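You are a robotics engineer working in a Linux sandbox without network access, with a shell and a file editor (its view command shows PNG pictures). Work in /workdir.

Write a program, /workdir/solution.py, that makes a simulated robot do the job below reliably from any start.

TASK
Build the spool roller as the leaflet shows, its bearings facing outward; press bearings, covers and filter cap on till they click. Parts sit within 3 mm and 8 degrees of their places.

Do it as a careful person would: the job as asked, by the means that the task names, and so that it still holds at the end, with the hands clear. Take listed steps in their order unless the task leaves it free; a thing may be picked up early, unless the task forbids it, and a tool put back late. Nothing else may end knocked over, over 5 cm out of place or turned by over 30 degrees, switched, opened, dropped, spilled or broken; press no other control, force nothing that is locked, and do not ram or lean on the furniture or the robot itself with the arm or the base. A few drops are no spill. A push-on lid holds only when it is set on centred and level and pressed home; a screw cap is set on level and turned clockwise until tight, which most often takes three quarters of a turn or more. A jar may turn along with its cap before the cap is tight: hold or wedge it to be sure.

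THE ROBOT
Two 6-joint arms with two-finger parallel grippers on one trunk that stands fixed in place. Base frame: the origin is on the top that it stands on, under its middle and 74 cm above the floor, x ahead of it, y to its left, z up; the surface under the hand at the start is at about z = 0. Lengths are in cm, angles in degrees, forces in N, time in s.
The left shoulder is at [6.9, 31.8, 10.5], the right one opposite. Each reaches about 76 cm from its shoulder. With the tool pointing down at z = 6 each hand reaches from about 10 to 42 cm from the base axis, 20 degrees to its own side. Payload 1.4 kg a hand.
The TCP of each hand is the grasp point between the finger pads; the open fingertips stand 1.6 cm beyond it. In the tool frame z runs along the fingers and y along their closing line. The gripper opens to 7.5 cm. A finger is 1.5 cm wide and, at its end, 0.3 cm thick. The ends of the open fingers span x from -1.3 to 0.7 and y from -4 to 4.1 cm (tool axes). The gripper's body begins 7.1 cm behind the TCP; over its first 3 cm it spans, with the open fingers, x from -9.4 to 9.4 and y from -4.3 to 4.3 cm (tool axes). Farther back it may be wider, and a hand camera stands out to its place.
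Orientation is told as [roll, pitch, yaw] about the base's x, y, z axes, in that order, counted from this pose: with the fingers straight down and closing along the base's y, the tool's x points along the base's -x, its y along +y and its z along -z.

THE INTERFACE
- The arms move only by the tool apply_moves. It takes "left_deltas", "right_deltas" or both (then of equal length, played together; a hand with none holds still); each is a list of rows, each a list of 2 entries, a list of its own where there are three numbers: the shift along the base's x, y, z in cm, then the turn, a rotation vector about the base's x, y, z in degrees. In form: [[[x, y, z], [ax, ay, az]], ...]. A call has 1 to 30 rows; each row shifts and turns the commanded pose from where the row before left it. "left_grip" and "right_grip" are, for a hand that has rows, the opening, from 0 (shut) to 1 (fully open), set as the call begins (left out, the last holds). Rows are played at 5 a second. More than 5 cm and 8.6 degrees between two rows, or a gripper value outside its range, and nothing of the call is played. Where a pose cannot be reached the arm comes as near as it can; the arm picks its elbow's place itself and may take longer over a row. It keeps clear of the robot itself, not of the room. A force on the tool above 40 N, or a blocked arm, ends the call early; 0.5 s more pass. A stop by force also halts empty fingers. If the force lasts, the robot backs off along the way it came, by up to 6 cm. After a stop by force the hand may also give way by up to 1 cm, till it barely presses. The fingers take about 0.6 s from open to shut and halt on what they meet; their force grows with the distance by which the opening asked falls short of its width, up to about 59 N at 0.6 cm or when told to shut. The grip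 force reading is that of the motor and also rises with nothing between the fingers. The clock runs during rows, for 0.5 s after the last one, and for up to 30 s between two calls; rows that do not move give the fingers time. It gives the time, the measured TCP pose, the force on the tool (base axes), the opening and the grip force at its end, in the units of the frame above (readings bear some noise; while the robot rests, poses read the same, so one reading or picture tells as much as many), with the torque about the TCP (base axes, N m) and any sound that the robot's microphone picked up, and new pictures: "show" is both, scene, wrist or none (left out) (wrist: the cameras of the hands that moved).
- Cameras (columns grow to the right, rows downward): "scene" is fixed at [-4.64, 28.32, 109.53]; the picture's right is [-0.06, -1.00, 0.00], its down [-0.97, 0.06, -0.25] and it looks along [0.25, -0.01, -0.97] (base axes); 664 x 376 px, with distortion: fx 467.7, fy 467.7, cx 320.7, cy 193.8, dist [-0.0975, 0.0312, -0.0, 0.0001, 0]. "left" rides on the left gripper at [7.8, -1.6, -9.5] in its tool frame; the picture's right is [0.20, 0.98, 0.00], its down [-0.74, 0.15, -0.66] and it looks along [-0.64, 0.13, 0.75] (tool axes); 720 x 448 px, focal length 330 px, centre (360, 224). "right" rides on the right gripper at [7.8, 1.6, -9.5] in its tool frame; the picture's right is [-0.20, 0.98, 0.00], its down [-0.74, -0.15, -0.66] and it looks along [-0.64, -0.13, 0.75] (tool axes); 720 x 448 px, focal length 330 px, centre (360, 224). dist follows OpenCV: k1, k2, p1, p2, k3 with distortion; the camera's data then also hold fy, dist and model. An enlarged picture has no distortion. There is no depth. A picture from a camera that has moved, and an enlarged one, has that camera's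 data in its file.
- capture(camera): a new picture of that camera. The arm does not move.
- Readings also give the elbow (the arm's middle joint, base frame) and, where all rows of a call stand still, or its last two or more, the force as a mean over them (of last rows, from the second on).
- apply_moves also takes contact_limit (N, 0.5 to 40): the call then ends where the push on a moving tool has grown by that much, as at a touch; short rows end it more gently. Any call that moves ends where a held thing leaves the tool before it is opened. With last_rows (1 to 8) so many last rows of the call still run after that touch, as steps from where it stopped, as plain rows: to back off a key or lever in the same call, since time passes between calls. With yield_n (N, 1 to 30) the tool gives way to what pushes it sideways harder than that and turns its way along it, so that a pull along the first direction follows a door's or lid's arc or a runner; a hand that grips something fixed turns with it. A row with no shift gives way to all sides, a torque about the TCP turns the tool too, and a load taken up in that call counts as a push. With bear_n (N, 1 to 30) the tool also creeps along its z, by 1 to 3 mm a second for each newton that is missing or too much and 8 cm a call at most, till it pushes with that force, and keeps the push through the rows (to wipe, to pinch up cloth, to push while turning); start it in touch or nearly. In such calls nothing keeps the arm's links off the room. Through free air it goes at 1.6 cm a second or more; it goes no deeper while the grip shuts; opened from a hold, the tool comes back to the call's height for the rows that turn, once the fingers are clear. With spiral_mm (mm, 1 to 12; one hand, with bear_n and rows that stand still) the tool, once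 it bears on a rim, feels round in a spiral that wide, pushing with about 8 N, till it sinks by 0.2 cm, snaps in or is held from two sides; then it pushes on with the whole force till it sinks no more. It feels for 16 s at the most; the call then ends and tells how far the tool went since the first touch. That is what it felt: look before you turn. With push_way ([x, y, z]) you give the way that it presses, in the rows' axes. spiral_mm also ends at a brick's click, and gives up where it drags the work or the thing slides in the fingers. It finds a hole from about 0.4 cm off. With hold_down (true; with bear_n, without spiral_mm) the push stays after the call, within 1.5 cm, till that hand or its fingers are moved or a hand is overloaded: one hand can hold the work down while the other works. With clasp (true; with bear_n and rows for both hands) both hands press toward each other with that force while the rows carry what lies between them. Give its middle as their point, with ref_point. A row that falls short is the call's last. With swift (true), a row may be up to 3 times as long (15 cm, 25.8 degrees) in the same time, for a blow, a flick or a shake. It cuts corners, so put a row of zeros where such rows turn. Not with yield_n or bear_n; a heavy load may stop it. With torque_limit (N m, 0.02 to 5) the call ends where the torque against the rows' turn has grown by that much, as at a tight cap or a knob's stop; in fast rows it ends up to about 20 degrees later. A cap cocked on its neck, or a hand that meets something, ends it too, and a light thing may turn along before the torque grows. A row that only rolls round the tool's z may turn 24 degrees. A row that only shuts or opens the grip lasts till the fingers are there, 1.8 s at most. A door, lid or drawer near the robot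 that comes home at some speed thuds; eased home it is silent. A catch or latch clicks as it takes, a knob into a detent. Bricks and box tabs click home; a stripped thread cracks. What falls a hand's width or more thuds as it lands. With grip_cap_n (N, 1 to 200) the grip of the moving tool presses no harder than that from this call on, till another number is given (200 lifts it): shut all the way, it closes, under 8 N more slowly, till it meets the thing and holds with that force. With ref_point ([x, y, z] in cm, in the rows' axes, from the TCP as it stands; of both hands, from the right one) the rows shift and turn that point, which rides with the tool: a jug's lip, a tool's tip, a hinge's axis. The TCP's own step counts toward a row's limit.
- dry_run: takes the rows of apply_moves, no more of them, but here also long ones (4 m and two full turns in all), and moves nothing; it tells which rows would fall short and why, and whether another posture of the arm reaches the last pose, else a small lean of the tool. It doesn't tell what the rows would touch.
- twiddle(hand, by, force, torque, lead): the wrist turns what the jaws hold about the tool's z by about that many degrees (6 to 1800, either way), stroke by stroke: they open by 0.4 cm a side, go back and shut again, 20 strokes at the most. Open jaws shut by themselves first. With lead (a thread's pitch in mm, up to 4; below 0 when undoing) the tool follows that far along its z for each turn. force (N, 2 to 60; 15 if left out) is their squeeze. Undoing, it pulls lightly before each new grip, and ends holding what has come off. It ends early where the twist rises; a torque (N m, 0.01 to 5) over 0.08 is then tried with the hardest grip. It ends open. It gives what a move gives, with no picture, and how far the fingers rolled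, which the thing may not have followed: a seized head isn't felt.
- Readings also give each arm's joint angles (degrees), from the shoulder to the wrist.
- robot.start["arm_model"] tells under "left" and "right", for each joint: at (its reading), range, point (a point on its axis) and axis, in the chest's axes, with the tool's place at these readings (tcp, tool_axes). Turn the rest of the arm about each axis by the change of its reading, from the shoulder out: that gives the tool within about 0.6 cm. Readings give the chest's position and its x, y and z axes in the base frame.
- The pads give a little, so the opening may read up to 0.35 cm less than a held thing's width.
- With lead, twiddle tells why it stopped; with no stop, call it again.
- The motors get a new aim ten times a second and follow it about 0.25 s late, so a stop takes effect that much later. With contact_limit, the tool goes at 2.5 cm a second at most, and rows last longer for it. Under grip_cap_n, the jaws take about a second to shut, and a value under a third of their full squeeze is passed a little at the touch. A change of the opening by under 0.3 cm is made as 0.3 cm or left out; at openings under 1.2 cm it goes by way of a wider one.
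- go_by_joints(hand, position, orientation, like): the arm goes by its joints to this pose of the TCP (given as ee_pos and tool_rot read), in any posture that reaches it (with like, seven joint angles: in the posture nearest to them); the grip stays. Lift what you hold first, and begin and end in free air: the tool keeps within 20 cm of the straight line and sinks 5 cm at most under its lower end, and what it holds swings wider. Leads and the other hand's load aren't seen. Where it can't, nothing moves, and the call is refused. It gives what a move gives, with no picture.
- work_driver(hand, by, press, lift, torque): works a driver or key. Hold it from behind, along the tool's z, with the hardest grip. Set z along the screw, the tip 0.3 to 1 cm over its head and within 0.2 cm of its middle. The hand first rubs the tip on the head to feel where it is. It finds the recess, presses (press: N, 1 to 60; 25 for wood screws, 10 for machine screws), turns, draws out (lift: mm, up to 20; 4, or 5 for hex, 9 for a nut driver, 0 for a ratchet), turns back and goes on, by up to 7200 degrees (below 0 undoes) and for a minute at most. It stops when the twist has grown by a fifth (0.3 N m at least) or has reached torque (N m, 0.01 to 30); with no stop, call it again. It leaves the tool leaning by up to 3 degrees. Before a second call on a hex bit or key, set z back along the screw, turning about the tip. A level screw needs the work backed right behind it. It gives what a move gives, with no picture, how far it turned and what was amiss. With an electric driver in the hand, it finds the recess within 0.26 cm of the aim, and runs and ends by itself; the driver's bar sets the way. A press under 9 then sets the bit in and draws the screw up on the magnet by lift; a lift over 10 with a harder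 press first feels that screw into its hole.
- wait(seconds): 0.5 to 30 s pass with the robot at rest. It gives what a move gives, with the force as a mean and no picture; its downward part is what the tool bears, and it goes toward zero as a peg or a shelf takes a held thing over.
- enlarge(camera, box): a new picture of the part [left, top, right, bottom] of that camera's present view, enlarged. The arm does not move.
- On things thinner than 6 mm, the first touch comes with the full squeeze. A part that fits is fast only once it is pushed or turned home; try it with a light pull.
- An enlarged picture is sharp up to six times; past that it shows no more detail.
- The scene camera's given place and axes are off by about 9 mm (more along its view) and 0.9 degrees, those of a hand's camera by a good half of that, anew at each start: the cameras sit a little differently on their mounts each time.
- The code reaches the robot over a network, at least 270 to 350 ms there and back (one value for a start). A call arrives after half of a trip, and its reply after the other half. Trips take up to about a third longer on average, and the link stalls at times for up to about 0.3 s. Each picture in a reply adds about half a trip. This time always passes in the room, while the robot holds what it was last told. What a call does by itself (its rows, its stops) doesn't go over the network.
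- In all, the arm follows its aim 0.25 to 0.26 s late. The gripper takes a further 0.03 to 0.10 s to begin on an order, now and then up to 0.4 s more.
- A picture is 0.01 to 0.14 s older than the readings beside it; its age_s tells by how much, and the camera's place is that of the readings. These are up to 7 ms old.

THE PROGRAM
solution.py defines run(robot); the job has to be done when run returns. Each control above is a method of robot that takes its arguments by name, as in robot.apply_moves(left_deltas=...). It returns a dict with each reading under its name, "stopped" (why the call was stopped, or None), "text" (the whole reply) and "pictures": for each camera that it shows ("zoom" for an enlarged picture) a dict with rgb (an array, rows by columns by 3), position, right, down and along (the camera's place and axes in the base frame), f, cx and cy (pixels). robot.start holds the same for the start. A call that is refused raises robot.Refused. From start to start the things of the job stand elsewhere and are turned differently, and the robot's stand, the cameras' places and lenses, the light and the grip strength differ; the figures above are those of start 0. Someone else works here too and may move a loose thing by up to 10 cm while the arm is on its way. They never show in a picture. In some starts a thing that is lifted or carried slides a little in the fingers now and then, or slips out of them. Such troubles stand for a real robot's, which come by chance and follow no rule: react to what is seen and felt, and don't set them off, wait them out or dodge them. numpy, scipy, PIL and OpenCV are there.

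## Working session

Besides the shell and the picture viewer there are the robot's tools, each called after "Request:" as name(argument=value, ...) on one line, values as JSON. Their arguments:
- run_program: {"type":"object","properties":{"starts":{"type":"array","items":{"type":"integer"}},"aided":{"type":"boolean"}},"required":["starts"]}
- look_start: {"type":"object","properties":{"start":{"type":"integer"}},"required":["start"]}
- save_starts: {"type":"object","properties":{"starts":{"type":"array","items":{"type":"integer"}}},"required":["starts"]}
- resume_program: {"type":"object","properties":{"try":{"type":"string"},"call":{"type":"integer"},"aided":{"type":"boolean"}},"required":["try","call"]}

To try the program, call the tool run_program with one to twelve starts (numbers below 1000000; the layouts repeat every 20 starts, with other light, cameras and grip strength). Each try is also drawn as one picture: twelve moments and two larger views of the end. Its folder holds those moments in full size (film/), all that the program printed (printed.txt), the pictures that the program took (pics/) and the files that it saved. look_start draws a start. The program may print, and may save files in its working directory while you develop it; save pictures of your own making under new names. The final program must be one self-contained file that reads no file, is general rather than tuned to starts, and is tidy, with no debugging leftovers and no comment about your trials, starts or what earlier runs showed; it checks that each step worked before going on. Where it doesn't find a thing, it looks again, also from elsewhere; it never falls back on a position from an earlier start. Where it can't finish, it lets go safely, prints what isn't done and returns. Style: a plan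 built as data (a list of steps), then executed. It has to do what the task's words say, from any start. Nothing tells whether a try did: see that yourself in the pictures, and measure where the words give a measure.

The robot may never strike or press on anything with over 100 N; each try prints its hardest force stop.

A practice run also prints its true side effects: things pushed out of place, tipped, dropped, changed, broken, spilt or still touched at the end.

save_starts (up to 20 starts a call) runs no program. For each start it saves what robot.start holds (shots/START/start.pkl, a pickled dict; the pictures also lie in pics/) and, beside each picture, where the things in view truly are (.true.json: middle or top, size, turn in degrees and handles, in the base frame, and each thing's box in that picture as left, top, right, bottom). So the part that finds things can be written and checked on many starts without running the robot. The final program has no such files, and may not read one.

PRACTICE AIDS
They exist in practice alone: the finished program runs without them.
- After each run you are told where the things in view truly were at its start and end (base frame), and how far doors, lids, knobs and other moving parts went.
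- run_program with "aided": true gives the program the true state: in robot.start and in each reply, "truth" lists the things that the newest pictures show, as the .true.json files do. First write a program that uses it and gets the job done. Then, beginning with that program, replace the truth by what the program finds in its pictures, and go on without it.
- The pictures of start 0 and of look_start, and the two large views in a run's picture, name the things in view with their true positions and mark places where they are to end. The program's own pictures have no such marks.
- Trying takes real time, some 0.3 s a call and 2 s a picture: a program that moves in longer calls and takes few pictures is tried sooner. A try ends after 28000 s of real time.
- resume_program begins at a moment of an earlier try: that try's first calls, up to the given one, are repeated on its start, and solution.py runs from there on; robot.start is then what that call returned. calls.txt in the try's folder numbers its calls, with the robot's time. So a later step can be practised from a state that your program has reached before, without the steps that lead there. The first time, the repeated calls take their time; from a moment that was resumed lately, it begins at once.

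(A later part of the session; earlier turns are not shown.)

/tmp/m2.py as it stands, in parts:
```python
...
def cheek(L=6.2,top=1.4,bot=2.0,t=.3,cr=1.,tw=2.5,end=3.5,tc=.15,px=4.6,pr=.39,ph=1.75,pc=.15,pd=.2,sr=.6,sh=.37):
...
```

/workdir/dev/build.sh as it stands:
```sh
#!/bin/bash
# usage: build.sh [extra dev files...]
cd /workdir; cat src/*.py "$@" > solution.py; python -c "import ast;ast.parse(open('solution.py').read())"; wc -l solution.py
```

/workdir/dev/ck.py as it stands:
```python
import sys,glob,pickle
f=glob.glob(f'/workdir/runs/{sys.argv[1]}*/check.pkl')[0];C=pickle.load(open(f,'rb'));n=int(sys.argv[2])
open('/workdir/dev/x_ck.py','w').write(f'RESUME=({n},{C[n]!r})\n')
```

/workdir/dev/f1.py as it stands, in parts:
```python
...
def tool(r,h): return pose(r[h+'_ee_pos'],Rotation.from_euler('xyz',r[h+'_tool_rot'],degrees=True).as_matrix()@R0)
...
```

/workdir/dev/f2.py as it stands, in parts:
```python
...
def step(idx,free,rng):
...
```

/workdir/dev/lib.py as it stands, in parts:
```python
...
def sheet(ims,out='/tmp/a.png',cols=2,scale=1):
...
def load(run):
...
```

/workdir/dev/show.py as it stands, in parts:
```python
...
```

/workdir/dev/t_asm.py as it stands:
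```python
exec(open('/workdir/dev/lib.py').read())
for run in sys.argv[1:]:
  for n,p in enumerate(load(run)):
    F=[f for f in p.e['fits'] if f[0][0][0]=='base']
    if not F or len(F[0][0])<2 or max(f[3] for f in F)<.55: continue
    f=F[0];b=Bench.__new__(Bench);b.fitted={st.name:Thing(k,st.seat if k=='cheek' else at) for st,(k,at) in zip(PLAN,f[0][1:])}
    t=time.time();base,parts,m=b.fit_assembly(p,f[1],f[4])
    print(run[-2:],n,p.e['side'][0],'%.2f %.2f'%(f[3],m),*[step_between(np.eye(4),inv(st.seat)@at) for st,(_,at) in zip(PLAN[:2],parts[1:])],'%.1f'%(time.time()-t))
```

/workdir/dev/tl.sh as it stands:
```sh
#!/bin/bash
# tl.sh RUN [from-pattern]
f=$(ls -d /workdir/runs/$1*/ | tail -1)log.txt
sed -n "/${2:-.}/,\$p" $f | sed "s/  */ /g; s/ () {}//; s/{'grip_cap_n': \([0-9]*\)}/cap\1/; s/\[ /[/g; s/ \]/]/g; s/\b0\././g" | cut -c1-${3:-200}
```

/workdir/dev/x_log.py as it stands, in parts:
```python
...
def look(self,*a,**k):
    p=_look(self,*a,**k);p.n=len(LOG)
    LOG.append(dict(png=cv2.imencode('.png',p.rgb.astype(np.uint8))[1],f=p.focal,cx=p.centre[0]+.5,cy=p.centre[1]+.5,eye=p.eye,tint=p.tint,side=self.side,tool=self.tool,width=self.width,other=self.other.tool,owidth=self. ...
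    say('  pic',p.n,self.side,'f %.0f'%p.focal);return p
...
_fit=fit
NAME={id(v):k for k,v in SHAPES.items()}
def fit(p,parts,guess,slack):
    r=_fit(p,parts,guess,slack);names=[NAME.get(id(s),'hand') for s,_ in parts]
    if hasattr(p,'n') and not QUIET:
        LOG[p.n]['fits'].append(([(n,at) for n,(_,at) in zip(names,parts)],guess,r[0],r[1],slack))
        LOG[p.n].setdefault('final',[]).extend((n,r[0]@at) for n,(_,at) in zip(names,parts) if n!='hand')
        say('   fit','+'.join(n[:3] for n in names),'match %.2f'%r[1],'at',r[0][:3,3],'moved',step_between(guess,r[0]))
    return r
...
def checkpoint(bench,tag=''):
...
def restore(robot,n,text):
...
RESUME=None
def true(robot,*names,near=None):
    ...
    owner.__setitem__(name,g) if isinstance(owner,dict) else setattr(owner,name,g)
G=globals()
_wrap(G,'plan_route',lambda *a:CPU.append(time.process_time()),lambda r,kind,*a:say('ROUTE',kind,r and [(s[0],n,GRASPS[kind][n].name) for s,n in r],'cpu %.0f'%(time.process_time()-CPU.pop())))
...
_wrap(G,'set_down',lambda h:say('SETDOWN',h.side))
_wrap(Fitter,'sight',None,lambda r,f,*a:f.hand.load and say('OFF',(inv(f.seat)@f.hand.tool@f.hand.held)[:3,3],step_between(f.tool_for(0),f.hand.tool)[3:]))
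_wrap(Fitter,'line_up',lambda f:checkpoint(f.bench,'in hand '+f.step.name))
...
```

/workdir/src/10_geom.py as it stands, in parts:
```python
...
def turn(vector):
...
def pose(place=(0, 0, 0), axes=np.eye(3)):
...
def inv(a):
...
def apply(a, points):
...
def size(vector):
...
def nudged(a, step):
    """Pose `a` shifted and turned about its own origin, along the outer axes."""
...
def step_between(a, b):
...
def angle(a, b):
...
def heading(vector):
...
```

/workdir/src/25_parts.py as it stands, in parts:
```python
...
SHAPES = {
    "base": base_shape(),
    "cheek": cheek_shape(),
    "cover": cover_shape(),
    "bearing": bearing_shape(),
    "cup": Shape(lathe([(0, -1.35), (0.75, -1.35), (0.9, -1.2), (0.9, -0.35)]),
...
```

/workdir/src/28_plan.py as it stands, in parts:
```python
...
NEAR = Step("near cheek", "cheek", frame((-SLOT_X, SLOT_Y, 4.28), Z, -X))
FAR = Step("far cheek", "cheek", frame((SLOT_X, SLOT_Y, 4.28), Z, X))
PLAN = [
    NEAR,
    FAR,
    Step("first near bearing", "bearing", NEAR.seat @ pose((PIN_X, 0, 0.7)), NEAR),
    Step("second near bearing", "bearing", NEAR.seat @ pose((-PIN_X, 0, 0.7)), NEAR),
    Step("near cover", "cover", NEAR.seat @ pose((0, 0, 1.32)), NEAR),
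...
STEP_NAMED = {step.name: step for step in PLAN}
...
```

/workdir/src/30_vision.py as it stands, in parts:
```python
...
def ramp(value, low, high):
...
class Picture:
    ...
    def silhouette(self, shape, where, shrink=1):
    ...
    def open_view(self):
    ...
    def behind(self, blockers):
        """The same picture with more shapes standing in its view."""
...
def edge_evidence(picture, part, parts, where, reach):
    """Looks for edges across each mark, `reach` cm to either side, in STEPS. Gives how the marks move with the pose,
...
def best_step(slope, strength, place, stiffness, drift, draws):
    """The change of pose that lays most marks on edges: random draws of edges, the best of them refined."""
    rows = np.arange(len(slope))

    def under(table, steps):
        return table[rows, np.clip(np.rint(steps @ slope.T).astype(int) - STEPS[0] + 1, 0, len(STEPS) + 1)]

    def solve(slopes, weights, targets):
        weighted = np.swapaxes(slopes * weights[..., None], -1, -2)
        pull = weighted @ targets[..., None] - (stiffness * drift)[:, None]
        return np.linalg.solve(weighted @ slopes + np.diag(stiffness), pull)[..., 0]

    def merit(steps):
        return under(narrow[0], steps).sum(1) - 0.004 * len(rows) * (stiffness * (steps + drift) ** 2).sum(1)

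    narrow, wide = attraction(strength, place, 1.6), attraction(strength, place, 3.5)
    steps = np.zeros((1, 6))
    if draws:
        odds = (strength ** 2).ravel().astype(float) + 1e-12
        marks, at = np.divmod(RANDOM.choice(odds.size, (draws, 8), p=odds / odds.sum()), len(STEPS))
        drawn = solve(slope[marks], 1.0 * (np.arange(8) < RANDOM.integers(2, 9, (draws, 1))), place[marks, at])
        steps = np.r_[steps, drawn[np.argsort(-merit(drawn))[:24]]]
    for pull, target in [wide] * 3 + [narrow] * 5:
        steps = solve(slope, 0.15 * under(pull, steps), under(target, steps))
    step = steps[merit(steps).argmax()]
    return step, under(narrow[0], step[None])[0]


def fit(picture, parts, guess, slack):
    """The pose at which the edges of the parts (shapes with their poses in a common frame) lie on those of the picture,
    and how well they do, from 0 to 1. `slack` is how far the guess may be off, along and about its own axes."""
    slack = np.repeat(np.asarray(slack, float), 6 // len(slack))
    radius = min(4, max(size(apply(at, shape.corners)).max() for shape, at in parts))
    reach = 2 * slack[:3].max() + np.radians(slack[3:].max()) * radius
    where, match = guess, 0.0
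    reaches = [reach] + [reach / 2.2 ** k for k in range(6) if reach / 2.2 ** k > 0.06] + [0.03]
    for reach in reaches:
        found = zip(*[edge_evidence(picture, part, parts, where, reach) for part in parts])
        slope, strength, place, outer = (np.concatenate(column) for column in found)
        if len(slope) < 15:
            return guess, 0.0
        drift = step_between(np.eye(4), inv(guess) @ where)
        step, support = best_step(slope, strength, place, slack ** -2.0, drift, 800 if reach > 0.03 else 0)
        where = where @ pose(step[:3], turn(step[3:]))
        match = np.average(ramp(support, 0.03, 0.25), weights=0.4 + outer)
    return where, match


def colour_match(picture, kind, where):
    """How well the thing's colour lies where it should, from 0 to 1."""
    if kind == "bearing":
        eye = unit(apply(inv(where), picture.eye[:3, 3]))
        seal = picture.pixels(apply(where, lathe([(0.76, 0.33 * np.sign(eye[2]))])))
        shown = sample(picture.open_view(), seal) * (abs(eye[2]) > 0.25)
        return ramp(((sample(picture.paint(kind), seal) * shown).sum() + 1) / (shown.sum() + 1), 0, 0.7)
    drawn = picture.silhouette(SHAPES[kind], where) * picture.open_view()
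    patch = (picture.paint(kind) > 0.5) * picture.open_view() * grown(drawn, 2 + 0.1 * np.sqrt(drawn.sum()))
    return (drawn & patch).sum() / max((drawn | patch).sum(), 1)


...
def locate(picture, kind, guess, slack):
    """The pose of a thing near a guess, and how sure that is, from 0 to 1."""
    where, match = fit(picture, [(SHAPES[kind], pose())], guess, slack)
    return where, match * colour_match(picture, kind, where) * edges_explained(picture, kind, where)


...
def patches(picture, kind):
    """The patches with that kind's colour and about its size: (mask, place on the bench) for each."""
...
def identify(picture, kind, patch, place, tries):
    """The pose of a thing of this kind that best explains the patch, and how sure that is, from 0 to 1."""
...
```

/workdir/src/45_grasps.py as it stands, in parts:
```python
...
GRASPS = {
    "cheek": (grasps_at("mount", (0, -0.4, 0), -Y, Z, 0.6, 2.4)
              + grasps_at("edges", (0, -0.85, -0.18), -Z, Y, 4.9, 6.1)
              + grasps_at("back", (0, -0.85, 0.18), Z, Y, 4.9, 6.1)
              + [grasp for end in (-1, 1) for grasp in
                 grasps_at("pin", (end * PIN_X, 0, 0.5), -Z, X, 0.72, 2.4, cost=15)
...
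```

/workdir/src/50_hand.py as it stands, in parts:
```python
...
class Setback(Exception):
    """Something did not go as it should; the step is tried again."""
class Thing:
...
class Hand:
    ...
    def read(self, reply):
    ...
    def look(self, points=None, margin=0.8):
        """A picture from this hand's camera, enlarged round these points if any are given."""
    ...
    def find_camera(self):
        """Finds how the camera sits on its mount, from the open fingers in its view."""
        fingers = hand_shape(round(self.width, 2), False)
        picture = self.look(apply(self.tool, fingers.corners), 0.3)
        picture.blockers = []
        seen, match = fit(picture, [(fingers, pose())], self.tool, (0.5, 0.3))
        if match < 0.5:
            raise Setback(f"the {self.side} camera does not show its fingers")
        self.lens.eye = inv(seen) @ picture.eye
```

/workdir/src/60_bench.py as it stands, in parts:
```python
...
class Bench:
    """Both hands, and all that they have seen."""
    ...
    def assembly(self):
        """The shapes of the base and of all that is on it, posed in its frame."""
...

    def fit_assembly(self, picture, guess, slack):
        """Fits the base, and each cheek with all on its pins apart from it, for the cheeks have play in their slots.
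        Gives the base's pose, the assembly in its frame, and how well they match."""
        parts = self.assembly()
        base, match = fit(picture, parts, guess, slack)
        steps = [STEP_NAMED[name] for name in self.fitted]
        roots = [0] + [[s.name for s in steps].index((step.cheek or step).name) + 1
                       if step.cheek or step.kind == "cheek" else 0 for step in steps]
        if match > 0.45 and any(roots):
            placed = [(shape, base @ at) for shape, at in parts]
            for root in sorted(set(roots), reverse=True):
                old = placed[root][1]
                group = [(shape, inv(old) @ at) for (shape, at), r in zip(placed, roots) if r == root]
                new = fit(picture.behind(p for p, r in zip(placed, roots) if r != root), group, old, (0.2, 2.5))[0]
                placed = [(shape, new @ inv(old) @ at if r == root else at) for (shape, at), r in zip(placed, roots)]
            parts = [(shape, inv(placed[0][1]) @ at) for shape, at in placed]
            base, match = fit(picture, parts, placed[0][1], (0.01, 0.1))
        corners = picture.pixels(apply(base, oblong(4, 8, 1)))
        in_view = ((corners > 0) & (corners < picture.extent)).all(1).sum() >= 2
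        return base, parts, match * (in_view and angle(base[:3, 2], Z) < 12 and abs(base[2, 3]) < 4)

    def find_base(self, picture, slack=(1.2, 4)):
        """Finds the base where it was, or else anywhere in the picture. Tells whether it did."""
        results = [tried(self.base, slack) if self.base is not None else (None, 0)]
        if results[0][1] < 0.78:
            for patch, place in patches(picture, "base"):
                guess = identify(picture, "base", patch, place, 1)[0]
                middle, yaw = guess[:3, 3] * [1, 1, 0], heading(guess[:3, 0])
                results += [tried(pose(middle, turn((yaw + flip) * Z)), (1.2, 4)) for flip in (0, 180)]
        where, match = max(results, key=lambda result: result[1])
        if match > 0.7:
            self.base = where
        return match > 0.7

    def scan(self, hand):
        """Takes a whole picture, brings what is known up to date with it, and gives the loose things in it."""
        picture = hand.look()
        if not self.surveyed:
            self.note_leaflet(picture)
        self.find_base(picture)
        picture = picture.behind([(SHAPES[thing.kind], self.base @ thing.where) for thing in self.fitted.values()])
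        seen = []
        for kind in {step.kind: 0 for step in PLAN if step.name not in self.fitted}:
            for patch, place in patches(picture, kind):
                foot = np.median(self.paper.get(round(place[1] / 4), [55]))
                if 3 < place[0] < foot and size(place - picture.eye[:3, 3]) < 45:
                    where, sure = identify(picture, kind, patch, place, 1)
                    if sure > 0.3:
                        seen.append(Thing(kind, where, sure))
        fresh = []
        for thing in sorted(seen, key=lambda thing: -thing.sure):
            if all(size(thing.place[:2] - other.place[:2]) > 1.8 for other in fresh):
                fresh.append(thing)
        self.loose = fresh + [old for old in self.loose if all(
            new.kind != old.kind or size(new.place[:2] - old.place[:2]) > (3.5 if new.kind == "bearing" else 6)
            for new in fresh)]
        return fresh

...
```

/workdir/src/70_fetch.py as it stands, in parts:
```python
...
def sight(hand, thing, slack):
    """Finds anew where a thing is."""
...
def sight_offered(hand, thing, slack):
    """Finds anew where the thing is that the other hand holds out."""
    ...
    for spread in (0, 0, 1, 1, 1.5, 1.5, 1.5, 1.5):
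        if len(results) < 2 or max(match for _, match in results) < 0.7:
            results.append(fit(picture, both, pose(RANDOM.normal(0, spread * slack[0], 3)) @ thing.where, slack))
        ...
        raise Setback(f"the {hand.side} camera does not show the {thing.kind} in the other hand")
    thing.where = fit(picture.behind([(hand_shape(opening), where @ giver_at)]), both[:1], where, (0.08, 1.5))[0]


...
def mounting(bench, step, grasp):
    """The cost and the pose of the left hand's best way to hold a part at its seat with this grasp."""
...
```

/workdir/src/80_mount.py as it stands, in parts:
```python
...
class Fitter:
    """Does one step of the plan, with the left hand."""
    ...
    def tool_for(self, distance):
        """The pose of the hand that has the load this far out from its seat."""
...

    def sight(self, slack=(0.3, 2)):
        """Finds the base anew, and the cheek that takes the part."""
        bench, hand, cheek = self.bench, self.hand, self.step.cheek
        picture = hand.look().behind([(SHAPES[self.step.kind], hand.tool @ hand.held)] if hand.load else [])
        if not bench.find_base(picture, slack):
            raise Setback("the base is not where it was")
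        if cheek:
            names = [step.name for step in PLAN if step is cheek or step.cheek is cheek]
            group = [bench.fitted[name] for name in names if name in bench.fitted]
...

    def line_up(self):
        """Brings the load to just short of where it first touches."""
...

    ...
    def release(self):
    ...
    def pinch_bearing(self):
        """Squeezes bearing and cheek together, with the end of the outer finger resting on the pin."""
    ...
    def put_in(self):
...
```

```bash
cd /workdir && python - <<'E'
import re
def sub(f,a,b,n=1):
    s=open(f).read();assert s.count(a)>=1,(f,a);open(f,'w').write(s.replace(a,b) if n==0 else s.replace(a,b,n))
def between(f,a,b,new):
    s=open(f).read();i=s.index(a);j=s.index(b,i);open(f,'w').write(s[:i]+new+s[j:])
open('dev/ed.py','w').write('''def sub(f,a,b,n=1):
    f='/workdir/'+f;s=open(f).read();assert s.count(a)>=1,(f,a);open(f,'w').write(s.replace(a,b) if n==0 else s.replace(a,b,n))
def between(f,a,b,new):
    f='/workdir/'+f;s=open(f).read();i=s.index(a);j=s.index(b,i) if b else len(s);open(f,'w').write(s[:i]+new+s[j:])
''')
V='src/30_vision.py'
sub(V,"steps = np.zeros((1, 6))","steps = np.zeros((1, len(drift)))")
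between(V,"def fit(picture","def colour_match",'''# Some parts, by number, may shift and turn about `pivot` against the others: six figures of `slack` tell how far.
Play = namedtuple("Play", "members pivot slack")
Fitting = namedtuple("Fitting", "where match parts")


def fit(picture, parts, guess, slack, plays=()):
    """The pose at which the edges of the parts (shapes with their poses in a common frame) lie on those of the picture,
    how well they do, from 0 to 1, and the parts as they then are.
    `slack` is how far the guess may be off, along and about its own axes."""
    slack = np.array([np.repeat(slack, 6 // len(slack))] + [play.slack for play in plays], float)
    radius = min(4, max(size(apply(at, shape.corners)).max() for shape, at in parts))
    reach = 2 * slack[:, :3].max() + np.radians(slack[:, 3:].max()) * radius
    where, match, placed, drift, free = guess, 0.0, list(parts), np.zeros_like(slack), slack > 0
    for reach in [reach] + [reach / 2.2 ** k for k in range(6) if reach / 2.2 ** k > 0.06] + [0.03]:
        found = [edge_evidence(picture, part, placed, where, reach) for part in placed]
        slope, strength, place, outer = (np.concatenate(column) for column in zip(*found))
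        if len(slope) < 15:
            return Fitting(guess, 0.0, parts)
        owner = np.repeat(range(len(parts)), [len(evidence[0]) for evidence in found])
        slope = np.stack([slope] + [np.c_[slope[:, :3], slope[:, 3:] - np.radians(np.cross(play.pivot, slope[:, :3]))]
                                    * np.isin(owner, play.members)[:, None] for play in plays], 1)
        steps = np.zeros_like(slack)
        steps[free], support = best_step(slope[:, free], strength, place, slack[free] ** -2, drift[free],
                                         800 if reach > 0.03 else 0)
        where = where @ nudged(pose(), steps[0])
        match = np.average(ramp(support, 0.03, 0.25), weights=0.4 + outer)
        drift = np.r_[[step_between(pose(), inv(guess) @ where)], drift[1:] + steps[1:]]
        for play, shift in zip(plays, drift[1:]):
            for k in play.members:
                placed[k] = (parts[k][0], nudged(pose(play.pivot), shift) @ inv(pose(play.pivot)) @ parts[k][1])
    return Fitting(where, match, placed)


''')
sub(V,"where, match = fit(picture, [(SHAPES[kind], pose())], guess, slack)","where, match, _ = fit(picture, [(SHAPES[kind], pose())], guess, slack)")
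sub('src/50_hand.py',"seen, match = fit(","seen, match, _ = fit(")
F='src/70_fetch.py'
sub(F,"max(match for _, match in results) < 0.7","max(result.match for result in results) < 0.7")
sub(F,"where, match = max(results, key=lambda result: result[1])","where, match, _ = max(results, key=lambda result: result.match)")
sub(F,"where, (0.08, 1.5))[0]","where, (0.08, 1.5)).where")
B='src/60_bench.py'
between(B,"    def fit_assembly","    def scan",'''    def fit_assembly(self, picture, guess, slack):
        """Fits the base with all that is on it. The cheeks may lean a little in their slots."""
        carriers = [None] + [(STEP_NAMED[name].cheek or STEP_NAMED[name]).name for name in self.fitted]
        plays = [Play([k for k, name in enumerate(carriers) if name == cheek.name], apply(cheek.seat, (0, -2.6, 0)),
                      (0, 0, 0, 0, 3, 0.3)) for cheek in (NEAR, FAR) if cheek.name in self.fitted]
        base, match, parts = fit(picture, self.assembly(), guess, slack, plays)
        in_view = (picture.silhouette(SHAPES["base"], base) * picture.open_view()).sum() > (picture.focal / 4.5) ** 2
        return Fitting(base, match * (in_view and angle(base[:3, 2], Z) < 12 and abs(base[2, 3]) < 4), parts)

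    def find_base(self, picture, slack=(1.2, 4)):
        """Finds the base where it was, or else anywhere in the picture. Tells whether it did."""
        results = [self.fit_assembly(picture, self.base, slack) if self.base is not None else Fitting(None, 0, [])]
        if results[0].match < 0.78:
            for patch, place in patches(picture, "base"):
                guess = identify(picture, "base", patch, place, 1)[0]
                middle, yaw = guess[:3, 3] * [1, 1, 0], heading(guess[:3, 0])
                results += [self.fit_assembly(picture, pose(middle, turn((yaw + flip) * Z)), (1.2, 4))
                            for flip in (0, 180)]
        base, match, parts = max(results, key=lambda result: result.match)
        if match > 0.7:
            self.base = base
            for thing, (_, at) in zip(self.fitted.values(), parts[1:]):
                thing.where = at
        return match > 0.7

''')
M='src/80_mount.py'
between(M,"    def sight(self","    def line_up",'''    def sight(self, slack=(0.3, 2)):
        """Finds anew where the base is, and all that is on it."""
        hand = self.hand
        picture = hand.look().behind([(SHAPES[self.step.kind], hand.tool @ hand.held)] if hand.load else [])
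        if not self.bench.find_base(picture, slack):
            raise Setback("the base is not where it was")

''')
L='dev/x_log.py'
sub(L,"def fit(p,parts,guess,slack):\n    r=_fit(p,parts,guess,slack);","def fit(p,parts,guess,slack,plays=()):\n    r=_fit(p,parts,guess,slack,plays);parts=r.parts;")
sub(L,"fits=[]))","fits=[],truth=[t for t in self.robot.last.get('truth',[]) if 'corners' not in t],held=self.load and (self.load.kind,self.held,self.grasp)))")
open('dev/t_asm.py','w').write('''exec(open('/workdir/dev/lib.py').read())
for run in sys.argv[1:]:
  for n,p in enumerate(load(run)):
    F=[f for f in p.e['fits'] if f[0][0][0]=='base']
    if not F or len(F[0][0])<2 or max(f[3] for f in F)<.55: continue
    f=F[0];b=Bench.__new__(Bench);b.fitted={st.name:Thing(k,st.seat if k=='cheek' else at) for st,(k,at) in zip(PLAN,f[0][1:])}
    t=time.time();base,m,parts=b.fit_assembly(p,f[1],f[4])
    print(run[-2:],n,p.e['side'][0],'%.2f %.2f'%(f[3],m),*[step_between(np.eye(4),inv(st.seat)@at)[3:5] for st,(_,at) in zip(PLAN[:2],parts[1:])],base[:3,3],'%.1f'%(time.time()-t))
''')
E
python dev/t_asm.py 017_start0 017_start2
```

```text
t0 47 l 0.90 0.85 [ 0.16 -0.03] [28.72 25.79 -0.1 ] 0.2
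t0 49 l 0.89 0.83 [0.1  0.01] [28.8  25.76 -0.09] 0.1
t0 50 l 0.88 0.83 [-0.06  0.03] [28.8  25.67 -0.07] 0.1
t0 51 l 0.87 0.84 [-0.06  0.07] [28.84 25.74 -0.1 ] 0.1
t0 52 r 0.87 0.87 [0. 0.] [0.63 0.05] [27.05 26.43  0.72] 0.1
t0 67 l 0.87 0.90 [0.15 0.15] [-0.34  0.23] [28.79 25.4  -0.26] 0.2
t0 69 l 0.87 0.91 [-0.03  0.22] [-0.01  0.19] [28.88 25.37 -0.29] 0.2
t0 70 l 0.87 0.92 [0.02 0.29] [-0.23  0.29] [28.85 25.5  -0.23] 0.2
t0 71 l 0.73 0.89 [-2.46  0.63] [-1.25  0.16] [28.85 25.54 -0.14] 0.2
t0 72 l 0.63 0.85 [2.65 0.27] [0.01 0.11] [28.83 25.61 -0.16] 0.2
t2 51 l 0.83 0.88 [2.64 0.  ] [29.35 20.58  0.24] 0.2
t2 53 l 0.79 0.88 [2.51 0.01] [29.24 20.53  0.23] 0.1
t2 54 l 0.81 0.85 [2.67 0.03] [29.19 20.58  0.22] 0.1
t2 55 l 0.74 0.87 [2.7  0.05] [29.19 20.59  0.23] 0.1
t2 56 l 0.73 0.86 [2.88 0.02] [29.09 20.6   0.17] 0.1
t2 57 r 0.84 0.89 [2.39 0.02] [0. 0.] [28.54 21.6   1.02] 0.1
t2 72 l 0.70 0.92 [2.45 0.12] [2.59 0.1 ] [29.02 19.9   0.35] 0.2
```

```bash
cd /workdir && python - <<'E'
exec(open('dev/ed.py').read())
sub('dev/x_log.py',"step_between(f.tool_for(0),f.hand.tool)[3:]))","step_between(f.tool_for(0),f.hand.tool)[3:],'true-est',terr(f.bench,f.step.kind,inv(f.bench.base)@f.hand.tool@f.hand.held)))")
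sub('dev/x_log.py',"G=globals()",'''TB=[None]
def terr(b,kind,rel):
    T=b.robot.last.get('truth',[])
    for t in T:
        if t['name']=='roller base': TB[0]=pose(np.array(t['centre'])*[1,1,0],turn((t['yaw']+90)*Z))
    c=apply(rel,{'cheek':(0,-.85,.7),'cover':(0,0,.44)}.get(kind,(0,0,0)))
    return TB[0] is not None and min([apply(inv(TB[0]),t['centre'])-c for t in T if t['name'].endswith(kind)],key=size,default=None)
G=globals()''')
E
cat > dev/x_t7.py <<'E'
@logged
def run(robot):
    b=restore(robot,*RESUME);L=b.hands['left']
    T=lambda:true(robot,'bearing','cheek','cover','base',near=L.tool[:3,3])
    for st in PLAN[2:5]:
        f=Fitter(b,st)
        if st is PLAN[2]:
            f.upright=mounting(b,st,GRASPS[st.kind][L.grasp])[1];f.sight();f.release()
        else:
            checkpoint(b,'begin '+st.name);f.put_in()
        T()
        if st.kind=='bearing':
            n=b.clicks
            for k in range(3):
                if b.clicks==n: f.pinch_bearing()
            b.fitted[st.name].where=inv(b.base)@f.seat;T()
    f.sight();T()
E
python dev/ck.py 017_start0 206; dev/build.sh dev/x_log.py dev/x_ck.py dev/x_t7.py; ls runs | tail -4
```

```text
1649 solution.py
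016_start9
017_start0
017_start2
017_start5
```

Request:
resume_program(try="017_start0", call=206, aided=true)

```text
start 0: the program ran to its end; ended at 577 s after 122 calls; force stops 0; side effects: sr cover1 is still touched; picture: runs/018_start0/film.png
truly, at the start (base frame, cm): roller cheek middle [20.0, 43.8, 1.8], turned -3.0 degrees; roller cheek middle [35.5, 47.5, 2.6], turned -90.0 degrees; filter cup middle [39.6, 61.3, 2.2], turned 123.0 degrees; felt plug middle [42.1, 49.9, 1.3], turned 112.0 degrees; skate bearing middle [24.3, 9.0, 2.0], turned -90.0 degrees; skate bearing middle [24.3, 3.3, 2.0], turned -90.0 degrees; bearing cover middle [36.6, 6.8, 2.2], turned 95.0 degrees; skate bearing middle [24.3, -2.4, 2.0], turned -90.0 degrees; skate bearing middle [24.3, -8.1, 2.0], turned -90.0 degrees; bearing cover middle [36.4, -10.5, 1.5], turned -22.0 degrees; filter cap middle [33.2, 59.8, 2.0], turned -145.0 degrees; blue shorts middle [43.9, -27.2, 3.2], its own corners (two of the hem, then the upper outer ends) [[39.9, -32.0, 0.1], [50.9, -30.1, 0.1], [52.6, -32.3, 2.6], [39.6, -36.3, 0.5]], the middle of its top edge [52.4, -28.0, 4.5], 19% lying open; cheek board middle [30.8, 51.5, 0.8], turned -90.0 degrees; yellow t-shirt middle [42.9, 77.6, 3.5], its own corners (two of the hem, then the upper outer ends) [[36.9, 75.2, 0.1], [42.0, 79.9, 0.1], [53.5, 76.5, 0.1], [45.4, 73.7, 0.1]], the middle of its top edge [44.5, 75.5, 7.7], 17% lying open; bearing board middle [30.8, 0.5, 1.0], turned -90.0 degrees; roller base middle [28.8, 26.0, 2.3], turned -90.0 degrees
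truly, at the end (base frame, cm): roller cheek middle [25.3, 28.9, 3.6], turned -89.0 degrees; roller cheek middle [31.6, 28.9, 3.5], turned 91.0 degrees; filter cup middle [39.6, 61.3, 2.2], turned 123.0 degrees; felt plug middle [42.1, 49.9, 1.3], turned 112.0 degrees; skate bearing middle [25.3, 24.5, 4.7], turned 87.0 degrees; skate bearing middle [24.3, 3.3, 2.0], turned -90.0 degrees; bearing cover middle [36.6, 6.8, 2.2], turned 95.0 degrees; skate bearing middle [8.2, 10.4, 1.1], turned 79.0 degrees; skate bearing middle [24.3, -8.1, 2.0], turned -90.0 degrees; bearing cover middle [17.2, 2.4, 6.1], turned 10.0 degrees; filter cap middle [33.2, 59.8, 2.0], turned -145.0 degrees; bearing board middle [30.8, 0.5, 1.0], turned -90.0 degrees; roller base middle [28.6, 26.0, 2.3], turned -89.0 degrees; blue shorts middle [43.9, -27.2, 3.2], its own corners (two of the hem, then the upper outer ends) [[39.9, -32.0, 0.1], [50.9, -30.1, 0.1], [52.6, -32.3, 2.6], [39.6, -36.3, 0.5]], the middle of its top edge [52.4, -28.0, 4.5], 19% lying open
.py", line 1527, in put_in
    fetch(self.bench, self.step)
    ~~~~~^^^^^^^^^^^^^^^^^^^^^^^
  File "solution.py", line 1421, in fetch
    hand_over(bench.hands[OTHER[side]], number)
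    ~~~~~~~~~^^^^^^^^^^^^^^^^^^^^^^^^^^^^^^^^^^
  File "solution.py", line 1276, in hand_over
    take(taker, thing, number, sight_offered)
    ~~~~^^^^^^^^^^^^^^^^^^^^^^^^^^^^^^^^^^^^^
  File "solution.py", line 1609, in g
    r=f(*a,**k)
  File "solution.py", line 1244, in take
    raise Setback(f"the {hand.side} hand does not get to the {thing.kind}")
<run_path>.Setback: the left hand does not get to the cover
```

```bash
cd /workdir && ls runs | tail -1; dev/tl.sh 018 . 230 | grep -E "^(=====|ROUTE|SETB|OFF|HELD|FEEL|TRUE|[A-Za-z]*Error)|heard"
```

```text
018_start0
OFF [-.16 -.22 .52] [.32 -1.81 .25] true-est [.23 -.05 .22]
TRUE [('cheek', [25.6, 28.8, 3.4], 93, -90.0), ('aring', [25.1, 24.3, 4.1], 93, 88.0)]
 #221 t391 l 2 (0,) cap200 [26.02 23.76 5.8] err [-.18 .01 .21] F [.2 -1. 2.5] w 1.32 58.8 heard: snap
TRUE [('cheek', [25.6, 28.7, 3.6], 93, -90.0), ('aring', [25.5, 24.1, 4.0], 93, 87.0), (' base', [28.8, 26.0, 2.3], 0, -90.0)]
===== CHECKPOINT 224 begin second near bearing
ROUTE bearing [('r', 33, 'lying'), ('l', 18, 'mount')] cpu 3
HELD right slip [-.09 -.01 -.08 -2.01 1.13 -.55]
HELD right slip [-.07 -.01 -.11 -1.6 2.26 .31]
HELD left slip [.13 -. -.08 .68 -.25 .09]
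===== CHECKPOINT 253 in hand second near bearing
OFF [-.7 4.5 4.54] [.62 1.71 6.18] true-est [.05 -.09 .11]
HELD left slip [-.07 .04 .27 -.3 -.55 -.62]
OFF [.2 .1 2.63] [.27 -.98 .62] true-est [.06 -.2 .52]
OFF [.08 .01 1.64] [-.11 -.14 -.31] true-est [.1 -.22 .43]
FEEL
OFF [.51 .27 .52] [1.16 .71 -.97] true-est [.06 -.29 .36]
===== CHECKPOINT 269 is in second near bearing
TRUE [('cheek', [25.6, 29.0, 3.7], 92, -90.0)]
TRUE [('cheek', [25.3, 28.9, 3.6], 94, -89.0)]
===== CHECKPOINT 304 begin near cover
ROUTE cover [('r', 6, 'rib'), ('l', 2, 'mount')] cpu 1
HELD right slip [-. -.02 .03 -1.21 .57 .09]
HELD right slip [-.07 -.08 .19 -7.61 -.54 -.31]
SETBACK the left hand does not get to the cover
```

```bash
cd /workdir && dev/tl.sh 018 "CHECKPOINT 253" 200 | sed -n '1,48p' | grep -v "^ pic"; dev/tl.sh 018 "CHECKPOINT 253" 200 | grep "^ pic" | head -8 | tr '\n' ' '
```

```text
===== CHECKPOINT 253 in hand second near bearing
 #255 t461 l 39 (None,) {} [21.04 33.51 10.87] err [.05 .02 .1] F [1.3 .6 -.8] w .62 51.8 
 fit bas+che+che+bea match .84 at [28.09 24.72 .26] moved [1.22 -1.75 -.42 -2.73 -1.71 -6.57]
OFF [-.7 4.5 4.54] [.62 1.71 6.18] true-est [.05 -.09 .11]
 locate bearing sure .37 at [20.87 33.31 9.02] tilt 85 moved [-.08 -.02 .03 .04 2.51 4.46]
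 locate bearing sure .44 at [20.94 33.37 8.95] tilt 87 moved [-. .03 -.04 3.97 .31 -.34]
 locate bearing sure .47 at [20.88 33.54 8.64] tilt 87 moved [-.06 -.04 -.32 -.7 .88 .94]
 locate bearing sure .42 at [20.98 33.23 9.05] tilt 88 moved [.02 .12 -.01 .12 -.62 .19]
 locate bearing sure .39 at [20.81 33.51 8.67] tilt 85 moved [-.11 -.37 -.36 -.2 2.15 5.12]
 locate bearing sure .36 at [20.88 33.28 9.05] tilt 85 moved [-.11 .42 -.2 -.23 2.61 3.81]
HELD left slip [-.07 .04 .27 -.3 -.55 -.62]
 #258 t464 l 4 [22.9 32.43 8.83] err [-.08 .09 .13] F [. 1.3 .7] w .62 51.8 
 #259 t466 l 4 [22.91 32.41 6.81] err [-.07 .07 .11] F [-.7 .3 .3] w .62 51.7 
 fit bas+che+che+bea match .84 at [28.15 24.9 .26] moved [.06 .18 . -.37 .65 -.34]
OFF [.2 .1 2.63] [.27 -.98 .62] true-est [.06 -.2 .52]
 #261 t467 l 2 [23.65 32.56 6.53] err [-.18 . -.15] F [-.8 .4 -.9] w .62 51.8 
 #262 t468 l 2 [23.89 32.54 6.65] err [-.13 -.01 -.18] F [-.9 -.5 -.6] w .62 51.2 
 fit bas+che+che+bea match .83 at [28.15 25. .22] moved [. .09 -.04 .05 .08 .26]
OFF [.08 .01 1.64] [-.11 -.14 -.31] true-est [.1 -.22 .43]
FEEL
 #264 t472 l 8 [24.51 32.4 6.66] err [-.89 -.07 -.13] F [-2. .5 .1] w .62 51.8 
 #265 t475 l 15 [24.49 32.36 6.65] err [-.91 -.11 -.14] F [-2.5 -.1 -.5] w .62 51.5 
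 #266 t479 l 15 [24.48 32.33 6.61] err [-.92 -.14 -.18] F [-1.5 -1.2 .] w .62 51.5 
 #267 t483 l 15 [24.49 32.26 6.66] err [-.91 -.21 -.13] F [-1.7 -.6 -1.5] w .62 51.6 
 #268 t487 l 15 [25.03 32.19 6.85] err [-.37 -.28 .06] F [-.7 -1.8 .9] w .62 52.0 
 fit bas+che+che+bea match .89 at [28.24 25.2 .12] moved [.09 .2 -.1 .56 -.45 .42]
OFF [.51 .27 .52] [1.16 .71 -.97] true-est [.06 -.29 .36]
===== CHECKPOINT 269 is in second near bearing
 #270 t489 l 2 [24.96 32.23 6.91] err [-.09 -.26 .11] F [.3 . .9] w .62 51.3 
 #271 t490 l 2 (1.12,) cap200 [24.91 32.28 6.88] err [-.14 -.21 .08] F [.6 . .5] w 1.12 .1 
 #272 t492 l 7 [25. 32.22 11.05] err [-.11 -.11 -.25] F [-.6 -.6 -1.1] w 1.12 .0 
TRUE [('cheek', [25.6, 29.0, 3.7], 92, -90.0)]
 #274 t494 l 5 [25.34 32.85 8.31] err [-.16 -.02 .18] F [.6 -.1 1.] w 1.12 .1 
 #275 t496 l 2 (3.5,) cap200 [25.34 32.86 8.26] err [-.16 -.01 .13] F [.7 .4 .7] w 3.53 .2 
 fit bas+che+che+bea+bea match .71 at [28.24 25.15 .23] moved [. -.05 .1 -.34 -.25 -.07]
 identify base sure .15 at [4.79 29.44 .34] tilt 2
 fit bas+che+che+bea+bea match .46 at [3.91 30.2 -.5] moved [-.87 .75 -.5 .68 -.54 .42]
 fit bas+che+che+bea+bea match .46 at [4.97 29.36 .74] moved [.18 -.08 .74 -.82 .45 1.91]
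 #277 t498 l 3 [25.42 32.8 6.59] err [-.11 -.03 .06] F [.4 -.2 .5] w 3.53 .0 
 #278 t500 l 2 [25.52 32.85 6.51] err [-.12 -.01 .03] F [-.1 -.3 .3] w 3.53 .1 
 #279 t501 l 2 () {'opening': 1.65} [25.7 32.8 6.37] err [-.14 -.05 -.11] F [-1.2 .3 -.2] w 1.62 .1 
 #280 t503 l 6 [25.84 32.85 5.95] err [.02 .02 .27] F [.2 . .8] w 1.62 .0 
 pic 14 left f 330  pic 15 left f 1622  pic 16 left f 330  pic 17 left f 330  pic 18 left f 330  pic 19 left f 330  pic 20 left f 330  pic 21 left f 330 
```

```bash
cd /workdir && python dev/show.py 018 2 1 13 15 17 18
```

```text
(no output)
```

View /tmp/a.png

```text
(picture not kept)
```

```bash
cd /workdir && cat > /tmp/q.py <<'E'
exec(open('/workdir/dev/lib.py').read())
P=load('018')
for n in (0,1,16,17,18,19):
    print(n,[(t['name'][-5:],t['centre'],t['tilt'],t['yaw']) for t in P[n].e['truth'] if size(np.array(t['centre'])-(25,29,4))<7])
ims=[np.ascontiguousarray(P[n].rgb.astype(np.uint8)[::-1,::-1][220:332,290:470]) for n in (17,18)]
sheet([cv2.resize(i,(720,448),interpolation=cv2.INTER_CUBIC) for i in ims])
E
python /tmp/q.py
```

```text
0 [('cheek', [25.8, 28.9, 3.6], 87, -90.0), ('cheek', [31.9, 28.8, 3.5], 90, 90.0), ('aring', [25.4, 24.4, 4.6], 91, 90.0), (' base', [28.8, 26.0, 2.3], 0, -90.0)]
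1 [('cheek', [25.6, 28.8, 3.4], 93, -90.0), ('cheek', [31.9, 28.8, 3.5], 90, 90.0), ('aring', [25.1, 24.3, 4.1], 93, 88.0), (' base', [28.8, 26.0, 2.3], 0, -90.0)]
16 [('cheek', [25.6, 28.7, 3.6], 93, -90.0), ('cheek', [31.8, 28.7, 3.5], 90, 90.0), ('aring', [25.5, 24.1, 4.0], 93, 87.0), ('aring', [23.0, 32.9, 4.9], 91, 105.0), (' base', [28.8, 26.0, 2.3], 0, -90.0)]
17 [('cheek', [25.6, 28.7, 3.6], 93, -90.0), ('cheek', [31.8, 28.7, 3.5], 90, 90.0), ('aring', [25.5, 24.1, 4.0], 93, 87.0), ('aring', [24.0, 33.0, 4.7], 90, 88.0), (' base', [28.8, 26.0, 2.3], 0, -90.0)]
18 [('cheek', [25.6, 29.0, 3.7], 93, -91.0), ('cheek', [31.8, 28.7, 3.5], 90, 90.0), ('aring', [25.5, 24.6, 4.9], 93, 87.0), ('aring', [25.1, 32.5, 4.9], 89, 77.0), (' base', [28.8, 26.0, 2.3], 0, -90.0)]
19 [('cheek', [25.6, 29.0, 3.7], 92, -90.0), ('cheek', [31.8, 28.7, 3.5], 90, 90.0), ('aring', [25.5, 24.6, 4.9], 92, 88.0), (' base', [28.8, 26.0, 2.3], 0, -90.0)]
```

View /tmp/a.png

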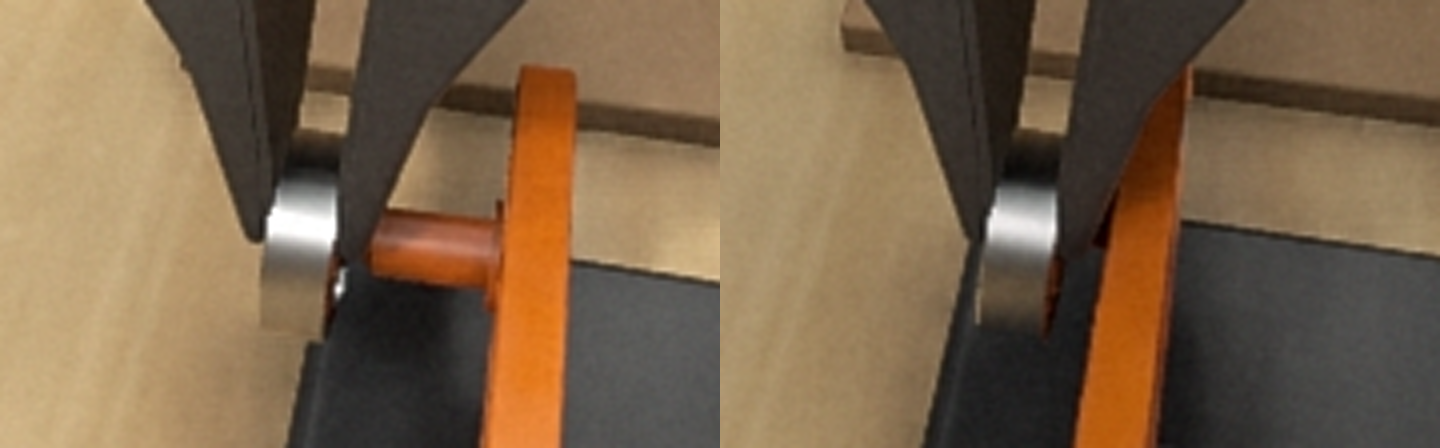

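```bash
cd /workdir
dev/tl.sh 018 "TAKE left cover" 170 | grep -v "^ pic" | head -32;  dev/tl.sh 018 "TAKE left cover" 170 | grep "^ pic" | tr '\n' ' '; python dev/show.py 018 3 .66 -7 -6 -5 -4 -3 -1
```

```text
TAKE left cover mount [17.31 2.63 6.05]
 #321 t570 l 27 (1.8,) {} [15.78 6.68 10.99] err [-.09 .07 .01] F [-.1 1.6 -.3] w 1.76 .1 
 fit cov+han match .79 at [17.32 3.08 6.65] moved [.01 .46 .6 -3.8 -.09 -5.12]
 fit cov+han match .77 at [17.32 3.18 6.74] moved [.01 .55 .69 -5.15 .55 -5.88]
 fit cov match .86 at [17.34 3.1 6.66] moved [.02 .02 . -.69 -.43 .41]
 #323 t572 l 3 [16.61 5.91 9.65] err [.04 -.07 .03] F [-1.2 1.2 -1.4] w 1.76 .1 
 fit cov+han match .71 at [17.4 2.8 6.46] moved [.07 -.3 -.19 -3.98 2.51 -3.46]
 fit cov+han match .55 at [17.65 3.36 6.82] moved [.31 .26 .16 .59 -.11 .33]
 fit cov match .86 at [17.43 2.82 6.44] moved [.03 .03 -.03 1.82 -.58 .86]
 #325 t574 l 2 [16.81 5.92 9.35] err [-.06 . .07] F [.4 . .2] w 1.76 .0 
 fit cov+han match .73 at [17.59 2.32 6.16] moved [.15 -.5 -.27 -4.13 -2.55 2.31]
 fit cov+han match .74 at [17.59 2.34 6.17] moved [.16 -.49 -.26 -4.07 -2.43 2.2]
 fit cov match .89 at [17.6 2.3 6.14] moved [.01 -.04 -.03 -.08 -.2 .21]
 #327 t576 l 3 [16.85 5.46 8.64] err [-.03 -.02 -.05] F [1.5 .5 .9] w 1.76 .2 
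 fit cov+han match .63 at [17.55 2.15 6.3] moved [-.05 -.15 .16 -4.9 .78 -3.1]
 fit cov+han match .65 at [17.45 1.56 5.91] moved [-.15 -.74 -.24 -5.28 -.8 -1.06]
 fit cov+han match .66 at [17.46 1.58 5.92] moved [-.34 -.38 -.14 -5.23 -.65 -1.25]
 fit cov+han match .69 at [17.89 3.03 6.89] moved [-.11 .05 .32 -5.68 -.97 -.94]
 fit cov+han match .65 at [17.46 1.57 5.91] moved [.27 -1.51 .56 -5.25 -.72 -1.17]
 fit cov+han match .65 at [17.45 1.58 5.92] moved [.24 .09 -.66 -5.23 -.66 -1.22]
 fit cov+han match .64 at [17.58 1.61 5.94] moved [.14 -.45 -.08 -5.4 -.47 -1.59]
 fit cov+han match .60 at [17.52 2.38 6.28] moved [.25 -.17 -.62 .97 2.48 -4.2]
 fit cov match .79 at [17.9 3.02 6.89] moved [.01 -.01 -. -.11 .28 -.44]
SETBACK the left hand does not get to the cover
Traceback (most recent call last):
 File "solution.py", line 1572, in run
 try: f(Spy(robot))
 ~^^^^^^^^^^^^
 File "solution.py", line 1642, in run
 checkpoint(b,'begin '+st.name);f.put_in()
 ~~~~~~~~^^
 File "solution.py", line 1527, in put_in
 pic 29 left f 406  pic 30 left f 445  pic 31 left f 450  pic 32 left f 446 
```

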